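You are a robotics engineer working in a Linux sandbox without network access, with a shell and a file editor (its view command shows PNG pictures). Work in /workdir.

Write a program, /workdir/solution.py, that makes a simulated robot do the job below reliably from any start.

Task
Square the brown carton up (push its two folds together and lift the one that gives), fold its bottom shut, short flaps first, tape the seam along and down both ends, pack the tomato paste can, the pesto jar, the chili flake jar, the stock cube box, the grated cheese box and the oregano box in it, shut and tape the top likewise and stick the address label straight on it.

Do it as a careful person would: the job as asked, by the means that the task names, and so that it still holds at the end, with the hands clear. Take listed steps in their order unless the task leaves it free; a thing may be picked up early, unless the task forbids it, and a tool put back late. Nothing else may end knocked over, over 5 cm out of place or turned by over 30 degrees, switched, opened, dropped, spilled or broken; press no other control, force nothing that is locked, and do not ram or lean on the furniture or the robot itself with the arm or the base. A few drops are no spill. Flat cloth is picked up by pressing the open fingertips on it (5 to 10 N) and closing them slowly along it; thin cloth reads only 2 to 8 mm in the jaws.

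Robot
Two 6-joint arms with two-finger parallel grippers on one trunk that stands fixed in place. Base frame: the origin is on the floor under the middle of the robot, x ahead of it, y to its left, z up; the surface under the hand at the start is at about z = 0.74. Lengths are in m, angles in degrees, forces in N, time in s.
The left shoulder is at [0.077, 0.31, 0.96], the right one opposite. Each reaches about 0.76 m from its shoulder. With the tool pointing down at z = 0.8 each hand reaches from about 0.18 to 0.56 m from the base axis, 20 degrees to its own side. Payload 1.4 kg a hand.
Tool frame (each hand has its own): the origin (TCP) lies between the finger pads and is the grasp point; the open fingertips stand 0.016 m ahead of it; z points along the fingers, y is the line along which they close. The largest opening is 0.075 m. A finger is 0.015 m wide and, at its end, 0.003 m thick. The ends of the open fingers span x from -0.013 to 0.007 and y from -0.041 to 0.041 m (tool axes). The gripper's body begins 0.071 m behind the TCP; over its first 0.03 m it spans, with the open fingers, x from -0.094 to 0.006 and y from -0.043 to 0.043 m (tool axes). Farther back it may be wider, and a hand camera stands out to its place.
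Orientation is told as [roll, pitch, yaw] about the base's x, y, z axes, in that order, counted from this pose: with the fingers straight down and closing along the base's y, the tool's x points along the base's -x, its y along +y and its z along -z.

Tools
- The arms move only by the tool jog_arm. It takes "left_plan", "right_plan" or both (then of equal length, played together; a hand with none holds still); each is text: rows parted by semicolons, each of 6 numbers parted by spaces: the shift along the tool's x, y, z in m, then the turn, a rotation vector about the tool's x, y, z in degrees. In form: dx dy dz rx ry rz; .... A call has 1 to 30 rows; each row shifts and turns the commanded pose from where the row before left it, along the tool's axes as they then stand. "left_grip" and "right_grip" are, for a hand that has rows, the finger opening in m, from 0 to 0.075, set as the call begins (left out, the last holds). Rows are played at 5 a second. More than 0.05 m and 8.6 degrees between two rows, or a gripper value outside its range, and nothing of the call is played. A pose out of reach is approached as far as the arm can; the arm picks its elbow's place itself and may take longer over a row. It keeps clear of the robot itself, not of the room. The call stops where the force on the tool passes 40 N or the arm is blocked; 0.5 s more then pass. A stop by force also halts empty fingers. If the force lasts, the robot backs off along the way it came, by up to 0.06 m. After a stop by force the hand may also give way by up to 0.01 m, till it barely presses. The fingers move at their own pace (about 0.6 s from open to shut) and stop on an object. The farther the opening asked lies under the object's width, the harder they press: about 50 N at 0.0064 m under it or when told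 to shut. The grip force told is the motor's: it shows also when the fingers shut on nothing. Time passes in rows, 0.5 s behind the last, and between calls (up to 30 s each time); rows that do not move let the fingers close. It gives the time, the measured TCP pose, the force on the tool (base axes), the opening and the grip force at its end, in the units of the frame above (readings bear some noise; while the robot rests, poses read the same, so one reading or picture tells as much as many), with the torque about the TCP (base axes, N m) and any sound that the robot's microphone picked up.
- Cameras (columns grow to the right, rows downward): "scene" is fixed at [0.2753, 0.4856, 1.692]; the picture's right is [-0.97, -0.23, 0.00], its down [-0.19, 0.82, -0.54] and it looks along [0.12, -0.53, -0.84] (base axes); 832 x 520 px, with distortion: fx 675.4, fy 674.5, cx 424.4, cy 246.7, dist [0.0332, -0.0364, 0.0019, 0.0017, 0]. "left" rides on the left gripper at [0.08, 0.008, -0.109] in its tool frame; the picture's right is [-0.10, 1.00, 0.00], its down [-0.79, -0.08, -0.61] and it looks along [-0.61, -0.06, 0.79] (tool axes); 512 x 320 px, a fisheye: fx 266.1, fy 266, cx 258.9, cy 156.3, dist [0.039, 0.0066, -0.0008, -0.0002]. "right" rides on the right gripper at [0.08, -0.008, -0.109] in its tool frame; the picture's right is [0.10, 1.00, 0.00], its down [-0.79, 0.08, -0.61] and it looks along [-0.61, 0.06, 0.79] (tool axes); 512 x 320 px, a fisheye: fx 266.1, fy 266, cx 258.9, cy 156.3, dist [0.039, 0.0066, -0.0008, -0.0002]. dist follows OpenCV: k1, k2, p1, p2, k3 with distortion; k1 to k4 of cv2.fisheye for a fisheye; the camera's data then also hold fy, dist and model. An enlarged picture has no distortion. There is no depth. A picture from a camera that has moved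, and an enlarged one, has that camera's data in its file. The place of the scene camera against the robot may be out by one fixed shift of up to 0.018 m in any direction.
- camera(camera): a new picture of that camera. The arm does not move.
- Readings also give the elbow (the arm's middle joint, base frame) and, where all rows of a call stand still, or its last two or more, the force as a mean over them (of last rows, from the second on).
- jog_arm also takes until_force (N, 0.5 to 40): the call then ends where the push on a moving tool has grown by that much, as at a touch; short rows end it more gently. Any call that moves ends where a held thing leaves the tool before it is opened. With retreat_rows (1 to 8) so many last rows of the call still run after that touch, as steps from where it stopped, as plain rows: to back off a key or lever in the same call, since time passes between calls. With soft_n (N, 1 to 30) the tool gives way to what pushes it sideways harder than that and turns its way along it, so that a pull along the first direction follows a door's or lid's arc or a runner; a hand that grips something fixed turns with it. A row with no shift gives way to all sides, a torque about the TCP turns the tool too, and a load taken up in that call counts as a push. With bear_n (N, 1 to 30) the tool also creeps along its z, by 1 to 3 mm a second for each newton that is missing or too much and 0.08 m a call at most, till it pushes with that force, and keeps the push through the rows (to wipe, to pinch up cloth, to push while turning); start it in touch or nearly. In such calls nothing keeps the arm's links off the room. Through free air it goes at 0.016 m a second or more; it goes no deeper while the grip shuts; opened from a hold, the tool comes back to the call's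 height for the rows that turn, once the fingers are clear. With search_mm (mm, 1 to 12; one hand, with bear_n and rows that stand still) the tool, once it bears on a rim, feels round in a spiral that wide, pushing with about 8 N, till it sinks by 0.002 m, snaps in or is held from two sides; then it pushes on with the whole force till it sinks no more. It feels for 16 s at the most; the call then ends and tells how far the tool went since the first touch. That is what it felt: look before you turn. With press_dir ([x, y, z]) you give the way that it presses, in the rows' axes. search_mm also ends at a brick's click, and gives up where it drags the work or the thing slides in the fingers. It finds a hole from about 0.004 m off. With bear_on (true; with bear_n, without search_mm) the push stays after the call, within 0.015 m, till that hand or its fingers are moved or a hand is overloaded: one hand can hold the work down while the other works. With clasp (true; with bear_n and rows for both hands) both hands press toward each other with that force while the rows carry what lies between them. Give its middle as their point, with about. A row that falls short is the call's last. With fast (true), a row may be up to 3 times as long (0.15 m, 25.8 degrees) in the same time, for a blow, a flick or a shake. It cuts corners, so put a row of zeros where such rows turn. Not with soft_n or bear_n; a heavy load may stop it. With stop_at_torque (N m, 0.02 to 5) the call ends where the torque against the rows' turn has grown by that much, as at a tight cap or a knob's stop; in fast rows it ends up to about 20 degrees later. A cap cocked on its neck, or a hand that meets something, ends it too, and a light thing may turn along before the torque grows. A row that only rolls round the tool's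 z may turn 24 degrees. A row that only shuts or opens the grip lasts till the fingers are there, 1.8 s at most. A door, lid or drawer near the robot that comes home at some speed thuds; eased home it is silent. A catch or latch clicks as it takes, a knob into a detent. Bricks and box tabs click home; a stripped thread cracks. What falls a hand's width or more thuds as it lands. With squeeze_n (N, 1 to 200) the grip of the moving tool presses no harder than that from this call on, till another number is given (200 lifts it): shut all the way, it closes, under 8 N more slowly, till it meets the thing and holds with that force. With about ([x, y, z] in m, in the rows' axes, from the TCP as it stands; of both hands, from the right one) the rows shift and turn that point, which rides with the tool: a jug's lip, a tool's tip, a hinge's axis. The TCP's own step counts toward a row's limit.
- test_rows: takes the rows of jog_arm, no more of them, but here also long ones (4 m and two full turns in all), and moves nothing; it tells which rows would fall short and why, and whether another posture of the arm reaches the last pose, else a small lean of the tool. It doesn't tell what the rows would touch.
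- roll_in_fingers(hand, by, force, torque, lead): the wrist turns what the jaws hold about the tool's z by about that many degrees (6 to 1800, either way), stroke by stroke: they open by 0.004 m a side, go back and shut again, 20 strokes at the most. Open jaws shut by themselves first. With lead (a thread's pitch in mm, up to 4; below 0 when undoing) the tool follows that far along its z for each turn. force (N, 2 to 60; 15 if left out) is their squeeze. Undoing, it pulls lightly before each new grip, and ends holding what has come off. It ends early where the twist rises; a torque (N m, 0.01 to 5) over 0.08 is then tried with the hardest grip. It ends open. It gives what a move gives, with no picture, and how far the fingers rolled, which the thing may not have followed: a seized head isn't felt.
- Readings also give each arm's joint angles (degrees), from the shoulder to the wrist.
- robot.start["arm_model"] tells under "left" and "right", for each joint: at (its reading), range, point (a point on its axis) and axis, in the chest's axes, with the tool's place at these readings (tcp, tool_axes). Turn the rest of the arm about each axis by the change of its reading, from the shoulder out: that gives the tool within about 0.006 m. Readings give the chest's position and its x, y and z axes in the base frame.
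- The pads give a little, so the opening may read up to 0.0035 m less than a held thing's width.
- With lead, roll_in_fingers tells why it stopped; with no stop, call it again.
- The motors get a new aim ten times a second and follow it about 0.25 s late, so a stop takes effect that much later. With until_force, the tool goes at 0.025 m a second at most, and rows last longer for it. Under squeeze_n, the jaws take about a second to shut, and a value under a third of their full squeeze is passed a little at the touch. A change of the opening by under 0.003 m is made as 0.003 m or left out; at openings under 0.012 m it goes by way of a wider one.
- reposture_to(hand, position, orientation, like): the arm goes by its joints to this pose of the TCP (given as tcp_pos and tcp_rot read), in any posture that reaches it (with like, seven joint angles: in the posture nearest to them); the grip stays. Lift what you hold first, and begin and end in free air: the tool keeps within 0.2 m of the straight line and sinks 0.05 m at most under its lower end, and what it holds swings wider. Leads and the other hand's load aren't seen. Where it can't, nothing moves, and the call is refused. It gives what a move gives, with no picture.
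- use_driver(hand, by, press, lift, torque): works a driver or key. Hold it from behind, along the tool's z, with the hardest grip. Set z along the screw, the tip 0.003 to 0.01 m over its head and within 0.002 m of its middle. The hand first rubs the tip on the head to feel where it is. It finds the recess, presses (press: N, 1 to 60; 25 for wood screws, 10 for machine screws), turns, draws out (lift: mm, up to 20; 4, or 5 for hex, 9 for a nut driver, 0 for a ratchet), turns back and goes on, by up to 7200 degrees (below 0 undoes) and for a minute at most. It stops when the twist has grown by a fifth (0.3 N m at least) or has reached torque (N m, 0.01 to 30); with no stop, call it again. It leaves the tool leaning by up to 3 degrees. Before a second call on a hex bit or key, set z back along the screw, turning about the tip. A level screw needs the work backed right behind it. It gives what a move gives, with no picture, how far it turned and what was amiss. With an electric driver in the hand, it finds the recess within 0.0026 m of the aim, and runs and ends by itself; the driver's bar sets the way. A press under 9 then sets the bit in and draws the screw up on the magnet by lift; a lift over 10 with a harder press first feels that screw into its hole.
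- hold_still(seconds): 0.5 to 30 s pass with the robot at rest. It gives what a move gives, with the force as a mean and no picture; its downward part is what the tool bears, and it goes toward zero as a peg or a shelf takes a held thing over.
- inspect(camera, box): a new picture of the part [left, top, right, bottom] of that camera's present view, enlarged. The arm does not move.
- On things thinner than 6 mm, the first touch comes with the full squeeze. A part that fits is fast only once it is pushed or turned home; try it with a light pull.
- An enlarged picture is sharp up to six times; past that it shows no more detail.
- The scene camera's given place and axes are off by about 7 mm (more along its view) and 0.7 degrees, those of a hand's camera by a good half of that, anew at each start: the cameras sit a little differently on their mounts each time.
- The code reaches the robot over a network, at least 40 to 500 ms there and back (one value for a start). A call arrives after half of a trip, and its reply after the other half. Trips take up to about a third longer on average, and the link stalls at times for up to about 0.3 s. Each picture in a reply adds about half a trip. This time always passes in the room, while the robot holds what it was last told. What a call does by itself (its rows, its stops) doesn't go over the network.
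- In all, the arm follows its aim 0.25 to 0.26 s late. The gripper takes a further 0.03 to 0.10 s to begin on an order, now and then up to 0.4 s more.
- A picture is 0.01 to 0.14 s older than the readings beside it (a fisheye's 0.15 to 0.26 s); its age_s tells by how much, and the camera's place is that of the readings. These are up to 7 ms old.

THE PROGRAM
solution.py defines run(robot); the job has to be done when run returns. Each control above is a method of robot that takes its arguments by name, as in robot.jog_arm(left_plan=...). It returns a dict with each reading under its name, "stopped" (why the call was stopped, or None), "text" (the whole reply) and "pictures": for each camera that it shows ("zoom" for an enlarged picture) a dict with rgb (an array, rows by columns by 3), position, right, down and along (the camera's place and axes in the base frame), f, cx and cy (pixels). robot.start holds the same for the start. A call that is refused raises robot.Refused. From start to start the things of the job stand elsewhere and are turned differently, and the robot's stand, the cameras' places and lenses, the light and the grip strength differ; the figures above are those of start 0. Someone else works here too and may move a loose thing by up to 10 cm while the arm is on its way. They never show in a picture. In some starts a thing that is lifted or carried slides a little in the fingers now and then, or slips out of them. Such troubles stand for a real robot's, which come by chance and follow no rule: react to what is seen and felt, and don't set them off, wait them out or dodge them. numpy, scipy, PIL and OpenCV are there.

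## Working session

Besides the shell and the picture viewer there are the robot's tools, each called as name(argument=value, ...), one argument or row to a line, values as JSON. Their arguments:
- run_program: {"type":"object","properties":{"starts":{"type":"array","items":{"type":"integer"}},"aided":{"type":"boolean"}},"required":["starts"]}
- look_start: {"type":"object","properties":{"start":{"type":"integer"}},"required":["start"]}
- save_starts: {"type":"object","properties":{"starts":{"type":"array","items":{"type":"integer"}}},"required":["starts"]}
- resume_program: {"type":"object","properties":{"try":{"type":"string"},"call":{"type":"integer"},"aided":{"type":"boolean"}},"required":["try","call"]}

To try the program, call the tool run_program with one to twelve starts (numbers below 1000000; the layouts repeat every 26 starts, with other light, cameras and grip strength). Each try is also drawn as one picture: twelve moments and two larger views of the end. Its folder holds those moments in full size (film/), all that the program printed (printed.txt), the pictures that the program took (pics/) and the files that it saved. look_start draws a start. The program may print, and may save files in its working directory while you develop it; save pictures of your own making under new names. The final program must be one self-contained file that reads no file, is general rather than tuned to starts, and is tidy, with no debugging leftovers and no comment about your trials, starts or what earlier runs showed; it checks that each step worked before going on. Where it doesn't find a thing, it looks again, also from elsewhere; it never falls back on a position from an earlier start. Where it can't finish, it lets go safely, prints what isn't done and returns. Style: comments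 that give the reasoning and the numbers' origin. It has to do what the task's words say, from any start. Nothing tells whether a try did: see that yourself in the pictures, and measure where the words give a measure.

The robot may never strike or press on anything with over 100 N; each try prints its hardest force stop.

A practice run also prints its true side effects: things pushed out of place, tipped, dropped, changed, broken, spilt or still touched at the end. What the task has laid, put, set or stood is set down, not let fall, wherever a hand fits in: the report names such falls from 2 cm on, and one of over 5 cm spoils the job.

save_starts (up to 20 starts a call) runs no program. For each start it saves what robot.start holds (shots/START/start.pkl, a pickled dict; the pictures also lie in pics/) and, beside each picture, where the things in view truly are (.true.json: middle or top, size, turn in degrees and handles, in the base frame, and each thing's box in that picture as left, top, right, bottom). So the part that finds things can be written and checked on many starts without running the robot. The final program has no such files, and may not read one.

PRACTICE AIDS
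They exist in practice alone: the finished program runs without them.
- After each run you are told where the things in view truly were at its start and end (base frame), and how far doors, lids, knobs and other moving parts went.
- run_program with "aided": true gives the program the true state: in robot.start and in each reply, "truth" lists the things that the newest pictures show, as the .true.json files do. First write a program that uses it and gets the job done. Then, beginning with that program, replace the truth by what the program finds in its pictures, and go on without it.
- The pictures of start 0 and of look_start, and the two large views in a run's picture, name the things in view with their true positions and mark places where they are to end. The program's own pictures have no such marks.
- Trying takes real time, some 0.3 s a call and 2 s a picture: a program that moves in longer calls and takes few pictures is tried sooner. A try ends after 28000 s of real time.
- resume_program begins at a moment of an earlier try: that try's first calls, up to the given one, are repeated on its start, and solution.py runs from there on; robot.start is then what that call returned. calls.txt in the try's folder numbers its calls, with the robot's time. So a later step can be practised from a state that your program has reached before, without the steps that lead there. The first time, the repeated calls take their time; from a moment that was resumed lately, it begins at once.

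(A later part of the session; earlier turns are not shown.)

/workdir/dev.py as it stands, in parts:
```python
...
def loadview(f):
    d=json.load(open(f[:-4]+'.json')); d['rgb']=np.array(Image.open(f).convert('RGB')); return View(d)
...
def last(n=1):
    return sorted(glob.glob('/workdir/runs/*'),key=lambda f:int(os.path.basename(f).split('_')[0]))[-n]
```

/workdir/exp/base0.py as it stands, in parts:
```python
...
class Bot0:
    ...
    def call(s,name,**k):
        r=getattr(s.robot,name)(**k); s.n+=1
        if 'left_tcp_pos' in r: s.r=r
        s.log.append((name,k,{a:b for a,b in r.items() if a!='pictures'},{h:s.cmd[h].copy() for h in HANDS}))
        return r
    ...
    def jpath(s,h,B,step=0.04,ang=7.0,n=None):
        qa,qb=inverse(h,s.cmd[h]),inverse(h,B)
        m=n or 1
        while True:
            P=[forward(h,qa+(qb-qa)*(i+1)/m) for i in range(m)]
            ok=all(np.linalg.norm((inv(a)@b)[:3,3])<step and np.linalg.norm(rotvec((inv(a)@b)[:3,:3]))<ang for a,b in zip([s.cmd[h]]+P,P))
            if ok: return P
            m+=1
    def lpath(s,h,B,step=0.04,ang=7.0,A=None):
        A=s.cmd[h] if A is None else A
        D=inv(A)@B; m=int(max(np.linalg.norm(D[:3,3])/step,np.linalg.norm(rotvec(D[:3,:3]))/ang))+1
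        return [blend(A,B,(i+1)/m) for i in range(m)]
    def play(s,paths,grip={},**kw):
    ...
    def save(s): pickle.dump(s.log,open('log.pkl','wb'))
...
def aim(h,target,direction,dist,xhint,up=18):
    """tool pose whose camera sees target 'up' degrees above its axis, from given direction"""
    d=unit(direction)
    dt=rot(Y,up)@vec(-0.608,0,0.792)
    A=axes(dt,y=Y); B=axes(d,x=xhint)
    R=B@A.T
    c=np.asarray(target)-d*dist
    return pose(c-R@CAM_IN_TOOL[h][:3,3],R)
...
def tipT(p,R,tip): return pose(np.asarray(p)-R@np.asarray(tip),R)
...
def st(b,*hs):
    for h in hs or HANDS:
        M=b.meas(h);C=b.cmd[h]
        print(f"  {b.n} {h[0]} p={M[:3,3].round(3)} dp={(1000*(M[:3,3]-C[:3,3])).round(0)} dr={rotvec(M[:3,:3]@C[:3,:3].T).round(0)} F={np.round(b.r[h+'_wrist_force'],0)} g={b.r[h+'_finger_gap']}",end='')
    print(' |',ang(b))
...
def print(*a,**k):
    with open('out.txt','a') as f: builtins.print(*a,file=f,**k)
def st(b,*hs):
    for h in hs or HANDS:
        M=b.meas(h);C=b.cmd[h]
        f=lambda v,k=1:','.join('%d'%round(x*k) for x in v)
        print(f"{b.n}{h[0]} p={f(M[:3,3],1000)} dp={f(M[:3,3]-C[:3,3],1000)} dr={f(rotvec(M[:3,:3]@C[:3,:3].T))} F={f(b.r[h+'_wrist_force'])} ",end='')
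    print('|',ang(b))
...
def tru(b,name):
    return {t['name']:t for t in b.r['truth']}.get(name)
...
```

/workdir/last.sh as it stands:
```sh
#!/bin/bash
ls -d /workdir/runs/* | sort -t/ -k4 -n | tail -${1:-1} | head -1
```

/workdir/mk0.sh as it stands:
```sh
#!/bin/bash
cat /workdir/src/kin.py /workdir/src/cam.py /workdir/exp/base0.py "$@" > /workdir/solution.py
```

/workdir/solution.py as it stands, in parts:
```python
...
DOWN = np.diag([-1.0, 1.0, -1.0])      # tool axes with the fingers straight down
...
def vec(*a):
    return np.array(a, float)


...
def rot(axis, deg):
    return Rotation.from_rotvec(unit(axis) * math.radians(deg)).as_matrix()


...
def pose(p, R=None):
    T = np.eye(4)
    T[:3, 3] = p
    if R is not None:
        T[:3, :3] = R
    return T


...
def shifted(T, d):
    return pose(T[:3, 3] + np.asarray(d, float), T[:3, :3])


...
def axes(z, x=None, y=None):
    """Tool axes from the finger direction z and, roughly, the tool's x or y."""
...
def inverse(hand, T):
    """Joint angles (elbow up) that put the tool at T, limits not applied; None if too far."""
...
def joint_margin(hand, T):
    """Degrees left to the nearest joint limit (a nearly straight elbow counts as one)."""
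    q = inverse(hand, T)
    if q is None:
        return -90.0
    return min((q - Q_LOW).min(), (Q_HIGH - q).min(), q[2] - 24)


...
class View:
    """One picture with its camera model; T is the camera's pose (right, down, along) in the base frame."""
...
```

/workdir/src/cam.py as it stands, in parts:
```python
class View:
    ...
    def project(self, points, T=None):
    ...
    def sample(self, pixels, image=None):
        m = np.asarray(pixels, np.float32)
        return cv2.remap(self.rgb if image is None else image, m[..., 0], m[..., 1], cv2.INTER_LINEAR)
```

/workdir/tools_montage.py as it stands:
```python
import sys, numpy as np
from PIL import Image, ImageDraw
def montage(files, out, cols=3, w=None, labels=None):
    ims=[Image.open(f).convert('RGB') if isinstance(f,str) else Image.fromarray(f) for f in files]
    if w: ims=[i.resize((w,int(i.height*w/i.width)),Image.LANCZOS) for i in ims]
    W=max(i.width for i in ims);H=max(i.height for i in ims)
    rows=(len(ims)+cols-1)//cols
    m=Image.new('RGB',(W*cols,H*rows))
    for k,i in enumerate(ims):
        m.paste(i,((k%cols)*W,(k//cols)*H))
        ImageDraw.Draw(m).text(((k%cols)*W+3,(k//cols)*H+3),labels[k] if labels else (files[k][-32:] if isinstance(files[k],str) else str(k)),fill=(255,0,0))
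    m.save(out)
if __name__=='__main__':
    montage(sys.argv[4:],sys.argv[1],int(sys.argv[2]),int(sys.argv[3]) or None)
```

```bash
cd /workdir; R=$(./last.sh); echo $R; cut -c1-200 $R/out.txt | sed 's/dr=[^ ]* F=[^ ]* //g'; python3 tools_montage.py tmp/m1.png 2 700 $(ls $R/pics/*.png | tail -1) $(ls $R/film/* | tail -1)
```

```text
/workdir/runs/014_start11
22 [-0.9] C450,-139,743 y-99 t1 btf=-0.7 bw=66.9 ltf=1.2 lw=113.1 
23 [-0.6] C450,-138,742 y-99 t0 btf=-0.7 bw=75.8 ltf=1.2 lw=104.2 
24 [-0.4] C450,-138,742 y-99 t0 btf=-0.7 bw=111.7 ltf=1.2 lw=68.3 
25 [-0.2] C450,-138,742 y-99 t0 btf=-0.7 bw=127 ltf=1.2 lw=53 
26 [-0.1] C450,-138,742 y-99 t0 btf=-0.7 bw=127 ltf=1.2 lw=53 
27 [-0.2] C450,-138,742 y-99 t0 btf=-0.7 bw=127 ltf=1.2 lw=53 
28 [-0.2] C450,-138,742 y-99 t0 btf=-0.7 bw=127 ltf=1.2 lw=53 
29 [-0.3] C450,-138,742 y-99 t0 btf=-0.7 bw=127 ltf=1.2 lw=53 
30l p=478,36,858 dp=0,1,-2 30r p=422,-352,968 dp=4,0,-1 | C450,-138,742 y-99 t0 btf=-0.7 bw=127 ltf=1.2 lw=53 
C450,-138,742 y-99 t0 btf=-0.7 bw=127 ltf=1.2 lw=53 
C450,-138,742 y-99 t0 btf=-0.7 bw=127 ltf=1.2 lw=53 
C450,-138,742 y-99 t0 btf=-0.7 bw=127 ltf=1.2 lw=53 
```

View /workdir/tmp/m1.png

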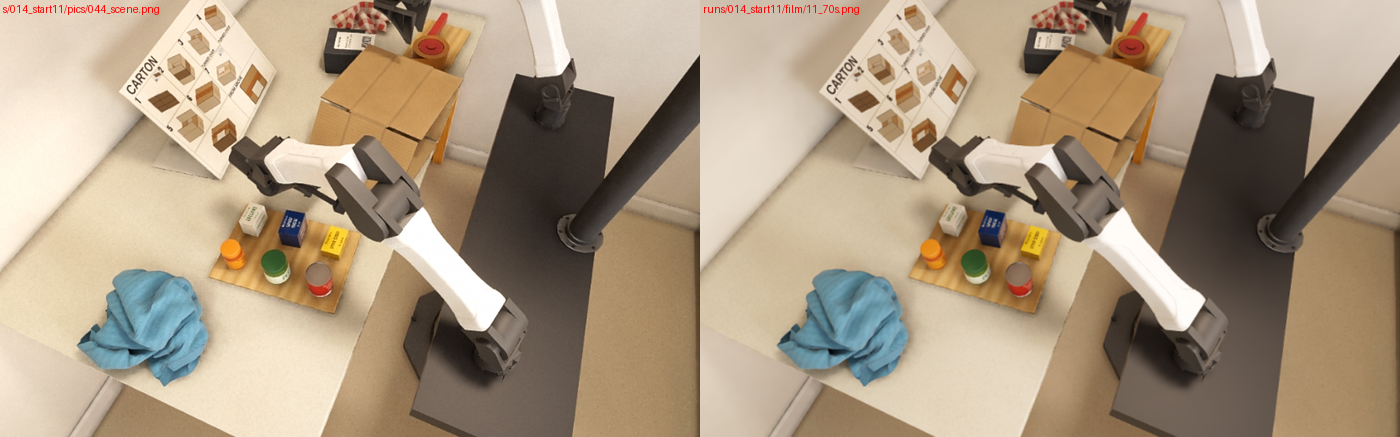

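```bash
cd /workdir
python3 - <<'E'
exec(open('/workdir/dev.py').read())
ims=[]
S=3000
xs=0.40-np.arange(int(0.17*S))/S; ys=-0.31-np.arange(int(0.35*S))/S
for f,z in (('004_zoom',0.803),('019_zoom',0.803)):
    P=np.stack(list(np.meshgrid(xs,ys,indexing='ij'))+[np.full((len(xs),len(ys)),z)],-1)
    V=loadview(f'runs/005_start24/pics/{f}.png'); im=V.sample(V.project(P)); print(V.w,V.h,V.f,V.T[:3,3])
    for y in np.arange(-0.32,-0.66,-0.02):
        for x in np.arange(0.24,0.4,0.02): cv2.circle(im,(int((-0.31-y)*S),int((0.4-x)*S)),2,(0,255,0) if abs(x-0.32)>1e-6 and abs(y+0.48)>1e-6 else (0,0,255),-1)
    ims.append(im)
montage(ims,'tmp/m1.png',1)
E
```

```text
512 512 [432.9 432.9] [ 0.2509 -0.4423  1.0483]
512 512 [432.9 432.9] [ 0.3299 -0.574   1.0417]
```

View /workdir/tmp/m1.png

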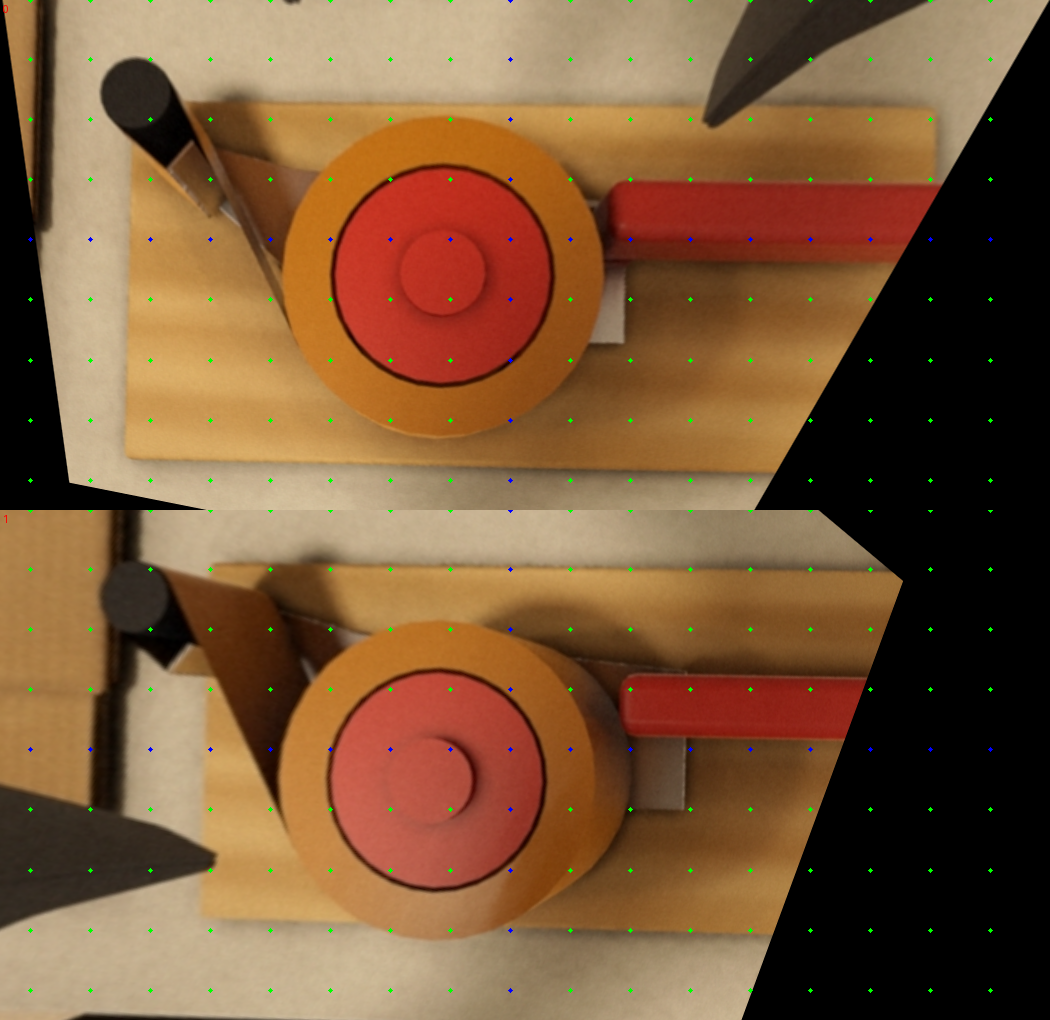

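```bash
cd /workdir; cat >> exp/base0.py <<'E'
def look(b,h,target,d,dist,xh,zoom=None):
    T=aim(h,target,d,dist,vec(*xh))
    assert joint_margin(h,T)>1,(inverse(h,T))
    b.play({h:b.jpath(h,T)+[T]})
def snap(b,cam,target=None,size=0.1):
    V=View(b.call('camera',camera=cam)['pictures'][cam]) if target is None or cam not in b.views or cam!='scene' else b.views[cam]
    b.views[cam]=V
    if target is not None:
        c=V.project(np.asarray(target)); w=V.f[0]*size/np.linalg.norm(V.T[:3,3]-target)
        c=np.clip(c,[w,w*0.63],[V.w-w,V.h-w*0.63])
        b.call('inspect',camera=cam,box=[int(c[0]-w),int(c[1]-w*0.63),int(c[0]+w),int(c[1]+w*0.63)])
Bot0.views={}
ROLLER=vec(0.182,-0.033,-0.006)   # in tool frame
def gunT(p,alpha,az=0):
    a=math.radians(alpha)
    return tipT(p,rot(Z,az)@axes(X,x=vec(0,-math.cos(a),-math.sin(a))),ROLLER)
E
cat > exp/e9.py <<'E'
def run(robot):
    b=Bot0(robot); L,R='left','right'
    G=pose([0.337,-0.535,0.772],rot(Z,-90)@DOWN); print(inverse(R,G))
    b.play({R:b.jpath(R,shifted(G,[0,0,0.12]))},grip={R:0.06})
    b.play({R:b.lpath(R,G,step=0.02)}); snap(b,R)
    b.play({R:[G]*5},grip={R:0}); st(b,R); print(b.r['right_finger_gap'],b.r['right_finger_force']); snap(b,R)
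    b.play({R:b.lpath(R,shifted(G,[0,0,0.06]),step=0.01)}); st(b,R); print(tru(b,'red tape gun')); snap(b,R)
    b.play({R:b.lpath(R,shifted(G,[0.02,0.05,0.19]),step=0.02)}); st(b,R); print(tru(b,'red tape gun'))
    T=gunT([0.45,-0.2,0.9],40); print(T,inverse(R,T))
    b.play({R:b.jpath(R,T,ang=5)}); st(b,R); print(tru(b,'red tape gun'), b.r['right_moment']); snap(b,R); snap(b,'scene')
    look(b,L,vec(0.45,-0.15,0.9),(0.25,-1,-0.4),0.35,(0,0,-1)); snap(b,L)
    print(tru(b,'red tape gun'))
    b.save()
E
./mk0.sh exp/e9.py; python3 - <<'E'
exec(open('/workdir/solution.py').read().split('import builtins')[0])
for xh in ((0,0,-1),(0,0,1),(-1,0,0)):
  T=aim('left',vec(0.45,-0.15,0.9),(0.25,-1,-0.4),0.35,vec(*xh)); print(T[:3,3],inverse('left',T))
E
```

```text
[0.3958 0.0338 1.0161] [ 28.8069   8.3194  96.602   36.7713  56.2413 -35.1244]
[0.4045 0.0651 0.9434] [ 13.3832  41.5392 142.3177 -90.1769  27.4678 176.7339]
[0.4381 0.0547 0.9905] [12.3417 38.8021 74.9297 52.9222 22.2895 16.9513]
```

run_program(
  starts=[24],
  aided=true,
)

```text
start 24: the program ran to its end; ended at 29 s after 14 calls; force stops 0; side effects: parcel gun is still touched; picture: runs/015_start24/film.png
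truly, at the start (base frame, m): brown carton middle [0.39, 0.01, 0.742], turned -90.0 degrees; tomato paste can middle [0.317, 0.31, 0.78], turned -95.0 degrees; brown carton inside top [0.345, 0.01, 0.828], turned -90.0 degrees; pesto jar middle [0.415, 0.31, 0.782], turned -90.0 degrees; chili flake jar middle [0.513, 0.31, 0.784], turned -85.0 degrees; stock cube box middle [0.317, 0.21, 0.764], turned -91.0 degrees; grated cheese box middle [0.415, 0.21, 0.778], turned -86.0 degrees; oregano box middle [0.513, 0.21, 0.774], turned -92.0 degrees; address label middle [0.504, -0.395, 0.815], turned -90.0 degrees; brown carton front bottom flap middle [0.296, 0.01, 0.742], turned to 0.0 degrees (shut 90.0, open 0.0); brown carton left bottom flap middle [0.3, 0.045, 0.749], turned to 0.0 degrees (shut 90.0, open 0.0); goods board middle [0.415, 0.26, 0.744], turned -90.0 degrees; brown carton back bottom flap middle [0.296, -0.16, 0.752], turned to 0.0 degrees (shut 90.0, open 0.0); brown carton left wall middle [0.39, 0.045, 0.749], turned to 2.0 degrees (shut 90.0, open 0.0); brown carton right bottom flap middle [0.3, -0.195, 0.745], turned to -0.0 degrees (shut 90.0, open 0.0); brown carton back wall middle [0.39, -0.16, 0.752], turned to 178.0 degrees (shut 90.0, open 0.0)
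truly, at the end (base frame, m): tomato paste can middle [0.317, 0.31, 0.78], turned -95.0 degrees; brown carton inside top [0.338, 0.012, 0.828], turned -86.0 degrees; pesto jar middle [0.415, 0.31, 0.782], turned -90.0 degrees; chili flake jar middle [0.513, 0.31, 0.784], turned -85.0 degrees; stock cube box middle [0.317, 0.21, 0.764], turned -91.0 degrees; grated cheese box middle [0.415, 0.21, 0.778], turned -86.0 degrees; oregano box middle [0.513, 0.21, 0.774], turned -92.0 degrees; address label middle [0.504, -0.395, 0.815], turned -90.0 degrees; red tape gun middle [0.451, -0.099, 0.965], turned -92.0 degrees; brown carton back top flap middle [0.487, -0.149, 0.752], turned to 0.0 degrees (shut 90.0, open 0.0); brown carton front top flap middle [0.476, 0.021, 0.742], turned to 0.0 degrees (shut 90.0, open 0.0); brown carton left wall middle [0.38, 0.05, 0.749], turned to 2.0 degrees (shut 90.0, open 0.0); brown carton left top flap middle [0.47, 0.056, 0.749], turned to 0.0 degrees (shut 90.0, open 0.0); brown carton back wall middle [0.393, -0.155, 0.752], turned to 178.0 degrees (shut 90.0, open 0.0); brown carton right top flap middle [0.485, -0.184, 0.745], turned to -0.0 degrees (shut 90.0, open 0.0); brown carton left bottom flap middle [0.29, 0.044, 0.749], turned to 0.0 degrees (shut 90.0, open 0.0)
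truly, parts that move: brown carton front bottom flap turns from 90 (shut) to 0 (open) degrees: 0 at the start, 0 to 0 on the way, 0 at the end; brown carton left bottom flap turns from 90 (shut) to 0 (open) degrees: 0 at the start, 0 to 0 on the way, 0 at the end; brown carton back bottom flap turns from 90 (shut) to 0 (open) degrees: 0 at the start, 0 to 0 on the way, 0 at the end; brown carton left wall turns from 90 (shut) to 0 (open) degrees: 2 at the start, 2 to 2 on the way, 2 at the end; brown carton right bottom flap turns from 90 (shut) to 0 (open) degrees: -0 at the start, -0 to -0 on the way, -0 at the end; brown carton back wall turns from 90 (shut) to 0 (open) degrees: 178 at the start, 178 to 178 on the way, 178 at the end; brown carton back top flap turns from 90 (shut) to 0 (open) degrees: 0 at the start, 0 to 0 on the way, 0 at the end; brown carton right top flap turns from 90 (shut) to 0 (open) degrees: -0 at the start, -0 to -0 on the way, -0 at the end
```

```bash
cd /workdir; R=$(./last.sh); echo $R; cut -c1-250 $R/out.txt; python3 tools_montage.py tmp/m1.png 3 640 $(ls $R/pics/*.png | tail -6)
```

```text
/workdir/runs/015_start24
[-45.2061  40.0951 100.0289  39.876   90.      44.7939]
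4r p=337,-535,773 dp=0,0,1 dr=0,0,0 F=-2,2,2 | C390,10,742 y-90 t0 lw=2 
0.0218 56.9
6r p=340,-541,828 dp=3,-6,-4 dr=-1,0,0 F=1,-1,-6 | C390,10,742 y-90 t0 lw=2 
{'name': 'red tape gun', 'centre': [0.324, -0.492, 0.83], 'size': [0.307, 0.125, 0.058], 'yaw': 91.0, 'tilt': 2, 'foot_top_z': [0.797, 0.864], 'handles': [[0.343, -0.585, 0.833]]}
8r p=360,-492,958 dp=3,-7,-4 dr=-1,0,0 F=-2,1,-5 | C390,10,742 y-90 t0 lw=2 
{'name': 'red tape gun', 'centre': [0.342, -0.446, 0.958], 'size': [0.307, 0.125, 0.058], 'yaw': 91.0, 'tilt': 5, 'foot_top_z': [0.916, 1.0], 'handles': [[0.362, -0.538, 0.966]]}
[[ 0.      0.      1.      0.456 ]
 [-0.766   0.6428  0.     -0.0394]
 [-0.6428 -0.766   0.      0.9917]
 [ 0.      0.      0.      1.    ]] [ 52.0438  23.4187 126.6096 -60.0283 142.0438 -50.    ]
10r p=455,-39,983 dp=-1,0,-8 dr=1,1,0 F=1,1,-4 | C382,15,742 y-86 t0 bw=178 lw=2 
{'name': 'red tape gun', 'centre': [0.454, -0.087, 0.965], 'size': [0.307, 0.125, 0.058], 'yaw': -88.0, 'tilt': 89, 'foot_top_z': [0.821, 1.11], 'handles': [[0.451, -0.003, 1.01]]} [0.28, 0.01, 0.0]
{'name': 'red tape gun', 'centre': [0.451, -0.099, 0.965], 'size': [0.307, 0.125, 0.058], 'yaw': -92.0, 'tilt': 89, 'foot_top_z': [0.821, 1.11], 'handles': [[0.454, -0.015, 1.01]]}
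```

View /workdir/tmp/m1.png

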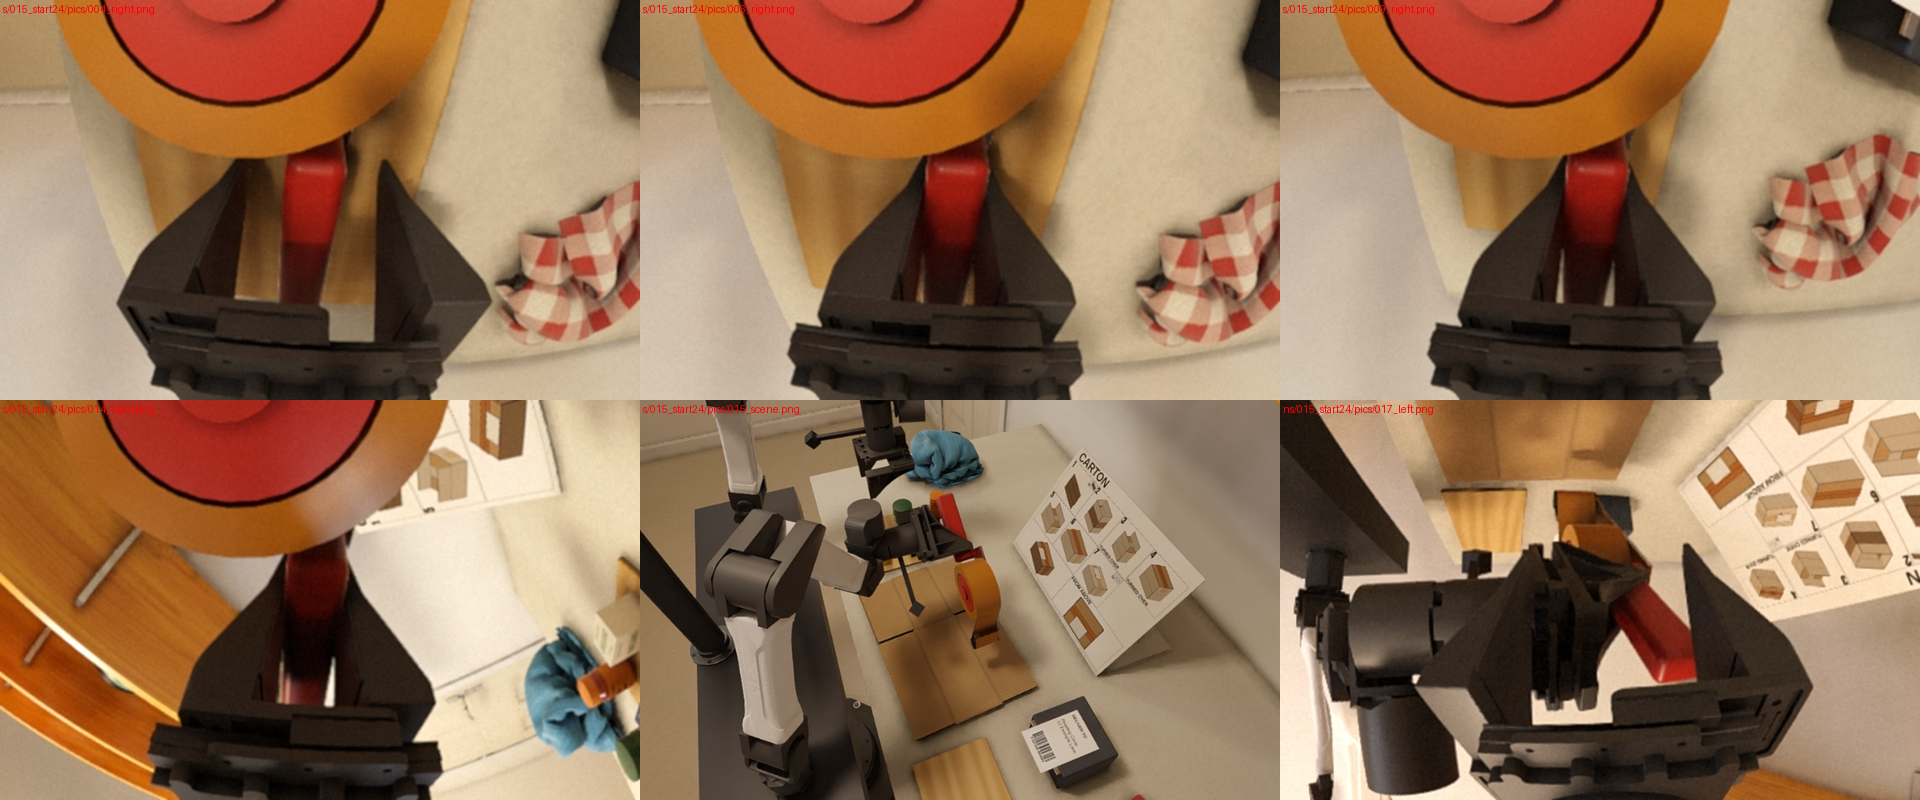

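```bash
cd /workdir; ls; ls exp src runs; cat mk0.sh; cat exp/base0.py
```

```text
dev.py
exp
last.sh
mk0.sh
pics
runs
shots
solution.py
src
start0
tmp
tools_montage.py
exp:
base0.py
e1.py
e2.py
e3.py
e4.py
e5.py
e6.py
e7.py
e8.py
e9.py

runs:
003_start1
004_start1
005_start24
006_start23
007_start24
008_start24
009_start24
010_start24
011_start11
012_start11
013_start11
014_start11
015_start24

src:
cam.py
kin.py
#!/bin/bash
cat /workdir/src/kin.py /workdir/src/cam.py /workdir/exp/base0.py "$@" > /workdir/solution.py
import pickle, time
np.set_printoptions(precision=4,suppress=True,linewidth=170)
def q6(r,h):
    q=r[h+'_joint angles']; return np.array(q[:2]+q[3:])
class Bot0:
    def __init__(s,robot):
        s.robot=robot; s.r=robot.start; s.cmd={h:s.meas(h) for h in HANDS}; s.n=0; s.log=[]
    def meas(s,h): return pose(s.r[h+'_tcp_pos'],rpy_to_axes(s.r[h+'_tcp_rot']))
    def call(s,name,**k):
        r=getattr(s.robot,name)(**k); s.n+=1
        if 'left_tcp_pos' in r: s.r=r
        s.log.append((name,k,{a:b for a,b in r.items() if a!='pictures'},{h:s.cmd[h].copy() for h in HANDS}))
        return r
    def rows(s,h,poses):
        out=[];A=s.cmd[h]
        for B in poses:
            D=inv(A)@B; out.append(' '.join('%.5f'%v for v in [*D[:3,3],*rotvec(D[:3,:3])])); A=B
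        return ';'.join(out)
    def jpath(s,h,B,step=0.04,ang=7.0,n=None):
        qa,qb=inverse(h,s.cmd[h]),inverse(h,B)
        m=n or 1
        while True:
            P=[forward(h,qa+(qb-qa)*(i+1)/m) for i in range(m)]
            ok=all(np.linalg.norm((inv(a)@b)[:3,3])<step and np.linalg.norm(rotvec((inv(a)@b)[:3,:3]))<ang for a,b in zip([s.cmd[h]]+P,P))
            if ok: return P
            m+=1
    def lpath(s,h,B,step=0.04,ang=7.0,A=None):
        A=s.cmd[h] if A is None else A
        D=inv(A)@B; m=int(max(np.linalg.norm(D[:3,3])/step,np.linalg.norm(rotvec(D[:3,:3]))/ang))+1
        return [blend(A,B,(i+1)/m) for i in range(m)]
    def play(s,paths,grip={},**kw):
        n=max(len(p) for p in paths.values())
        paths={h:p+[p[-1]]*(n-len(p)) for h,p in paths.items()}
        for i in range(0,n,30):
            k={h+'_plan':s.rows(h,p[i:i+30]) for h,p in paths.items()}
            k.update({h+'_grip':g for h,g in grip.items()})
            for h,p in paths.items(): s.cmd[h]=p[i:i+30][-1]
            r=s.call('jog_arm',**k,**kw)
            extra=[a for a in r if 'reach' in a or 'short' in a]
            if r['stopped'] or extra: print('STOP',(r['stopped'] or '')[:70],[(a,r[a]) for a in extra])
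            if r['stopped']: break
        return r
    def err(s,h):
        M=s.meas(h);C=s.cmd[h]
        qi=inverse(h,C)
        return f"{s.n} t={s.r['t']} {h} p={M[:3,3]} dp={(1000*(M[:3,3]-C[:3,3])).round(1)} dr={rotvec(M[:3,:3]@C[:3,:3].T).round(1)} dq={(q6(s.r,h)-qi).round(1)} F={s.r[h+'_wrist_force']} gap={s.r[h+'_finger_gap']}"
    def save(s): pickle.dump(s.log,open('log.pkl','wb'))
CAM_IN_TOOL={h:pose([0.08,0.008*SIDE[h],-0.109],np.column_stack([unit([-0.0985*SIDE[h],0.995,0]),np.cross(unit([-0.608,-0.06*SIDE[h],0.792]),unit([-0.0985*SIDE[h],0.995,0])),unit([-0.608,-0.06*SIDE[h],0.792])])) for h in HANDS}
def aim(h,target,direction,dist,xhint,up=18):
    """tool pose whose camera sees target 'up' degrees above its axis, from given direction"""
    d=unit(direction)
    dt=rot(Y,up)@vec(-0.608,0,0.792)
    A=axes(dt,y=Y); B=axes(d,x=xhint)
    R=B@A.T
    c=np.asarray(target)-d*dist
    return pose(c-R@CAM_IN_TOOL[h][:3,3],R)
def ang(b):
    T={t['name']:t for t in b.r.get('truth',[])}
    s=''
    if 'brown carton' in T: c=T['brown carton']; s+=f"C{c['centre']} y{c['yaw']} t{c['tilt']} "
    for n,t in T.items():
        if 'now' in t: s+=''.join(w[0] for w in n.split()[2:])+'=%g '%t['now']
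    return s
def tipT(p,R,tip): return pose(np.asarray(p)-R@np.asarray(tip),R)
def touch(b,h,d,f=4):
    C=b.cmd[h]; r=b.play({h:b.lpath(h,shifted(C,d),step=0.004)},until_force=f)
    if r['stopped']: b.cmd[h]=pose(b.meas(h)[:3,3],C[:3,:3])
    print(b.err(h))
def st(b,*hs):
    for h in hs or HANDS:
        M=b.meas(h);C=b.cmd[h]
        print(f"  {b.n} {h[0]} p={M[:3,3].round(3)} dp={(1000*(M[:3,3]-C[:3,3])).round(0)} dr={rotvec(M[:3,:3]@C[:3,:3].T).round(0)} F={np.round(b.r[h+'_wrist_force'],0)} g={b.r[h+'_finger_gap']}",end='')
    print(' |',ang(b))
import builtins
def print(*a,**k):
    with open('out.txt','a') as f: builtins.print(*a,file=f,**k)
def st(b,*hs):
    for h in hs or HANDS:
        M=b.meas(h);C=b.cmd[h]
        f=lambda v,k=1:','.join('%d'%round(x*k) for x in v)
        print(f"{b.n}{h[0]} p={f(M[:3,3],1000)} dp={f(M[:3,3]-C[:3,3],1000)} dr={f(rotvec(M[:3,:3]@C[:3,:3].T))} F={f(b.r[h+'_wrist_force'])} ",end='')
    print('|',ang(b))
def ang(b):
    T={t['name']:t for t in b.r.get('truth',[])}
    s=''
    if 'brown carton' in T: c=T['brown carton']; s+=f"C{','.join('%d'%round(1000*x) for x in c['centre'])} y{c['yaw']:g} t{c['tilt']} "
    for n,t in sorted(T.items()):
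        if 'now' in t and (abs(t['now'])>0.5 or 'wall' in n): s+=''.join(w[0] for w in n.split()[2:])+'=%g '%t['now']
    return s
KP=vec(400,400,400,12,12,12)
def ff(h,T,F,tip=(0,0,0.016),M=(0,0,0)):
    q=inverse(h,T); J=jacobian(h,q,apply(T,tip))
    return forward(h,q+np.degrees(J.T@np.r_[F,M]/KP))
def resume(robot,run,n):
    b=Bot0(robot); L=pickle.load(open(f'/workdir/runs/{run}/log.pkl','rb'))
    b.log=L[:n]; b.n=n; b.cmd={h:L[n-1][3][h].copy() for h in HANDS}; b.r=dict(L[n-1][2]); return b
def tru(b,name):
    return {t['name']:t for t in b.r['truth']}.get(name)
def force(b,h,tip=(0,0,0.016),dirs=None):
    q=q6(b.r,h); dq=np.radians(q-inverse(h,b.cmd[h])); J=jacobian(h,q,apply(b.meas(h),tip))
    A=J[:3,3:].T
    if dirs is not None: A=A@np.array(dirs).T
    return np.linalg.lstsq(A,12*dq[3:],rcond=0.1)[0].round(1)
def look(b,h,target,d,dist,xh,zoom=None):
    T=aim(h,target,d,dist,vec(*xh))
    assert joint_margin(h,T)>1,(inverse(h,T))
    b.play({h:b.jpath(h,T)+[T]})
def snap(b,cam,target=None,size=0.1):
    V=View(b.call('camera',camera=cam)['pictures'][cam]) if target is None or cam not in b.views or cam!='scene' else b.views[cam]
    b.views[cam]=V
    if target is not None:
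        c=V.project(np.asarray(target)); w=V.f[0]*size/np.linalg.norm(V.T[:3,3]-target)
        c=np.clip(c,[w,w*0.63],[V.w-w,V.h-w*0.63])
        b.call('inspect',camera=cam,box=[int(c[0]-w),int(c[1]-w*0.63),int(c[0]+w),int(c[1]+w*0.63)])
Bot0.views={}
ROLLER=vec(0.182,-0.033,-0.006)   # in tool frame
def gunT(p,alpha,az=0):
    a=math.radians(alpha)
    return tipT(p,rot(Z,az)@axes(X,x=vec(0,-math.cos(a),-math.sin(a))),ROLLER)
```

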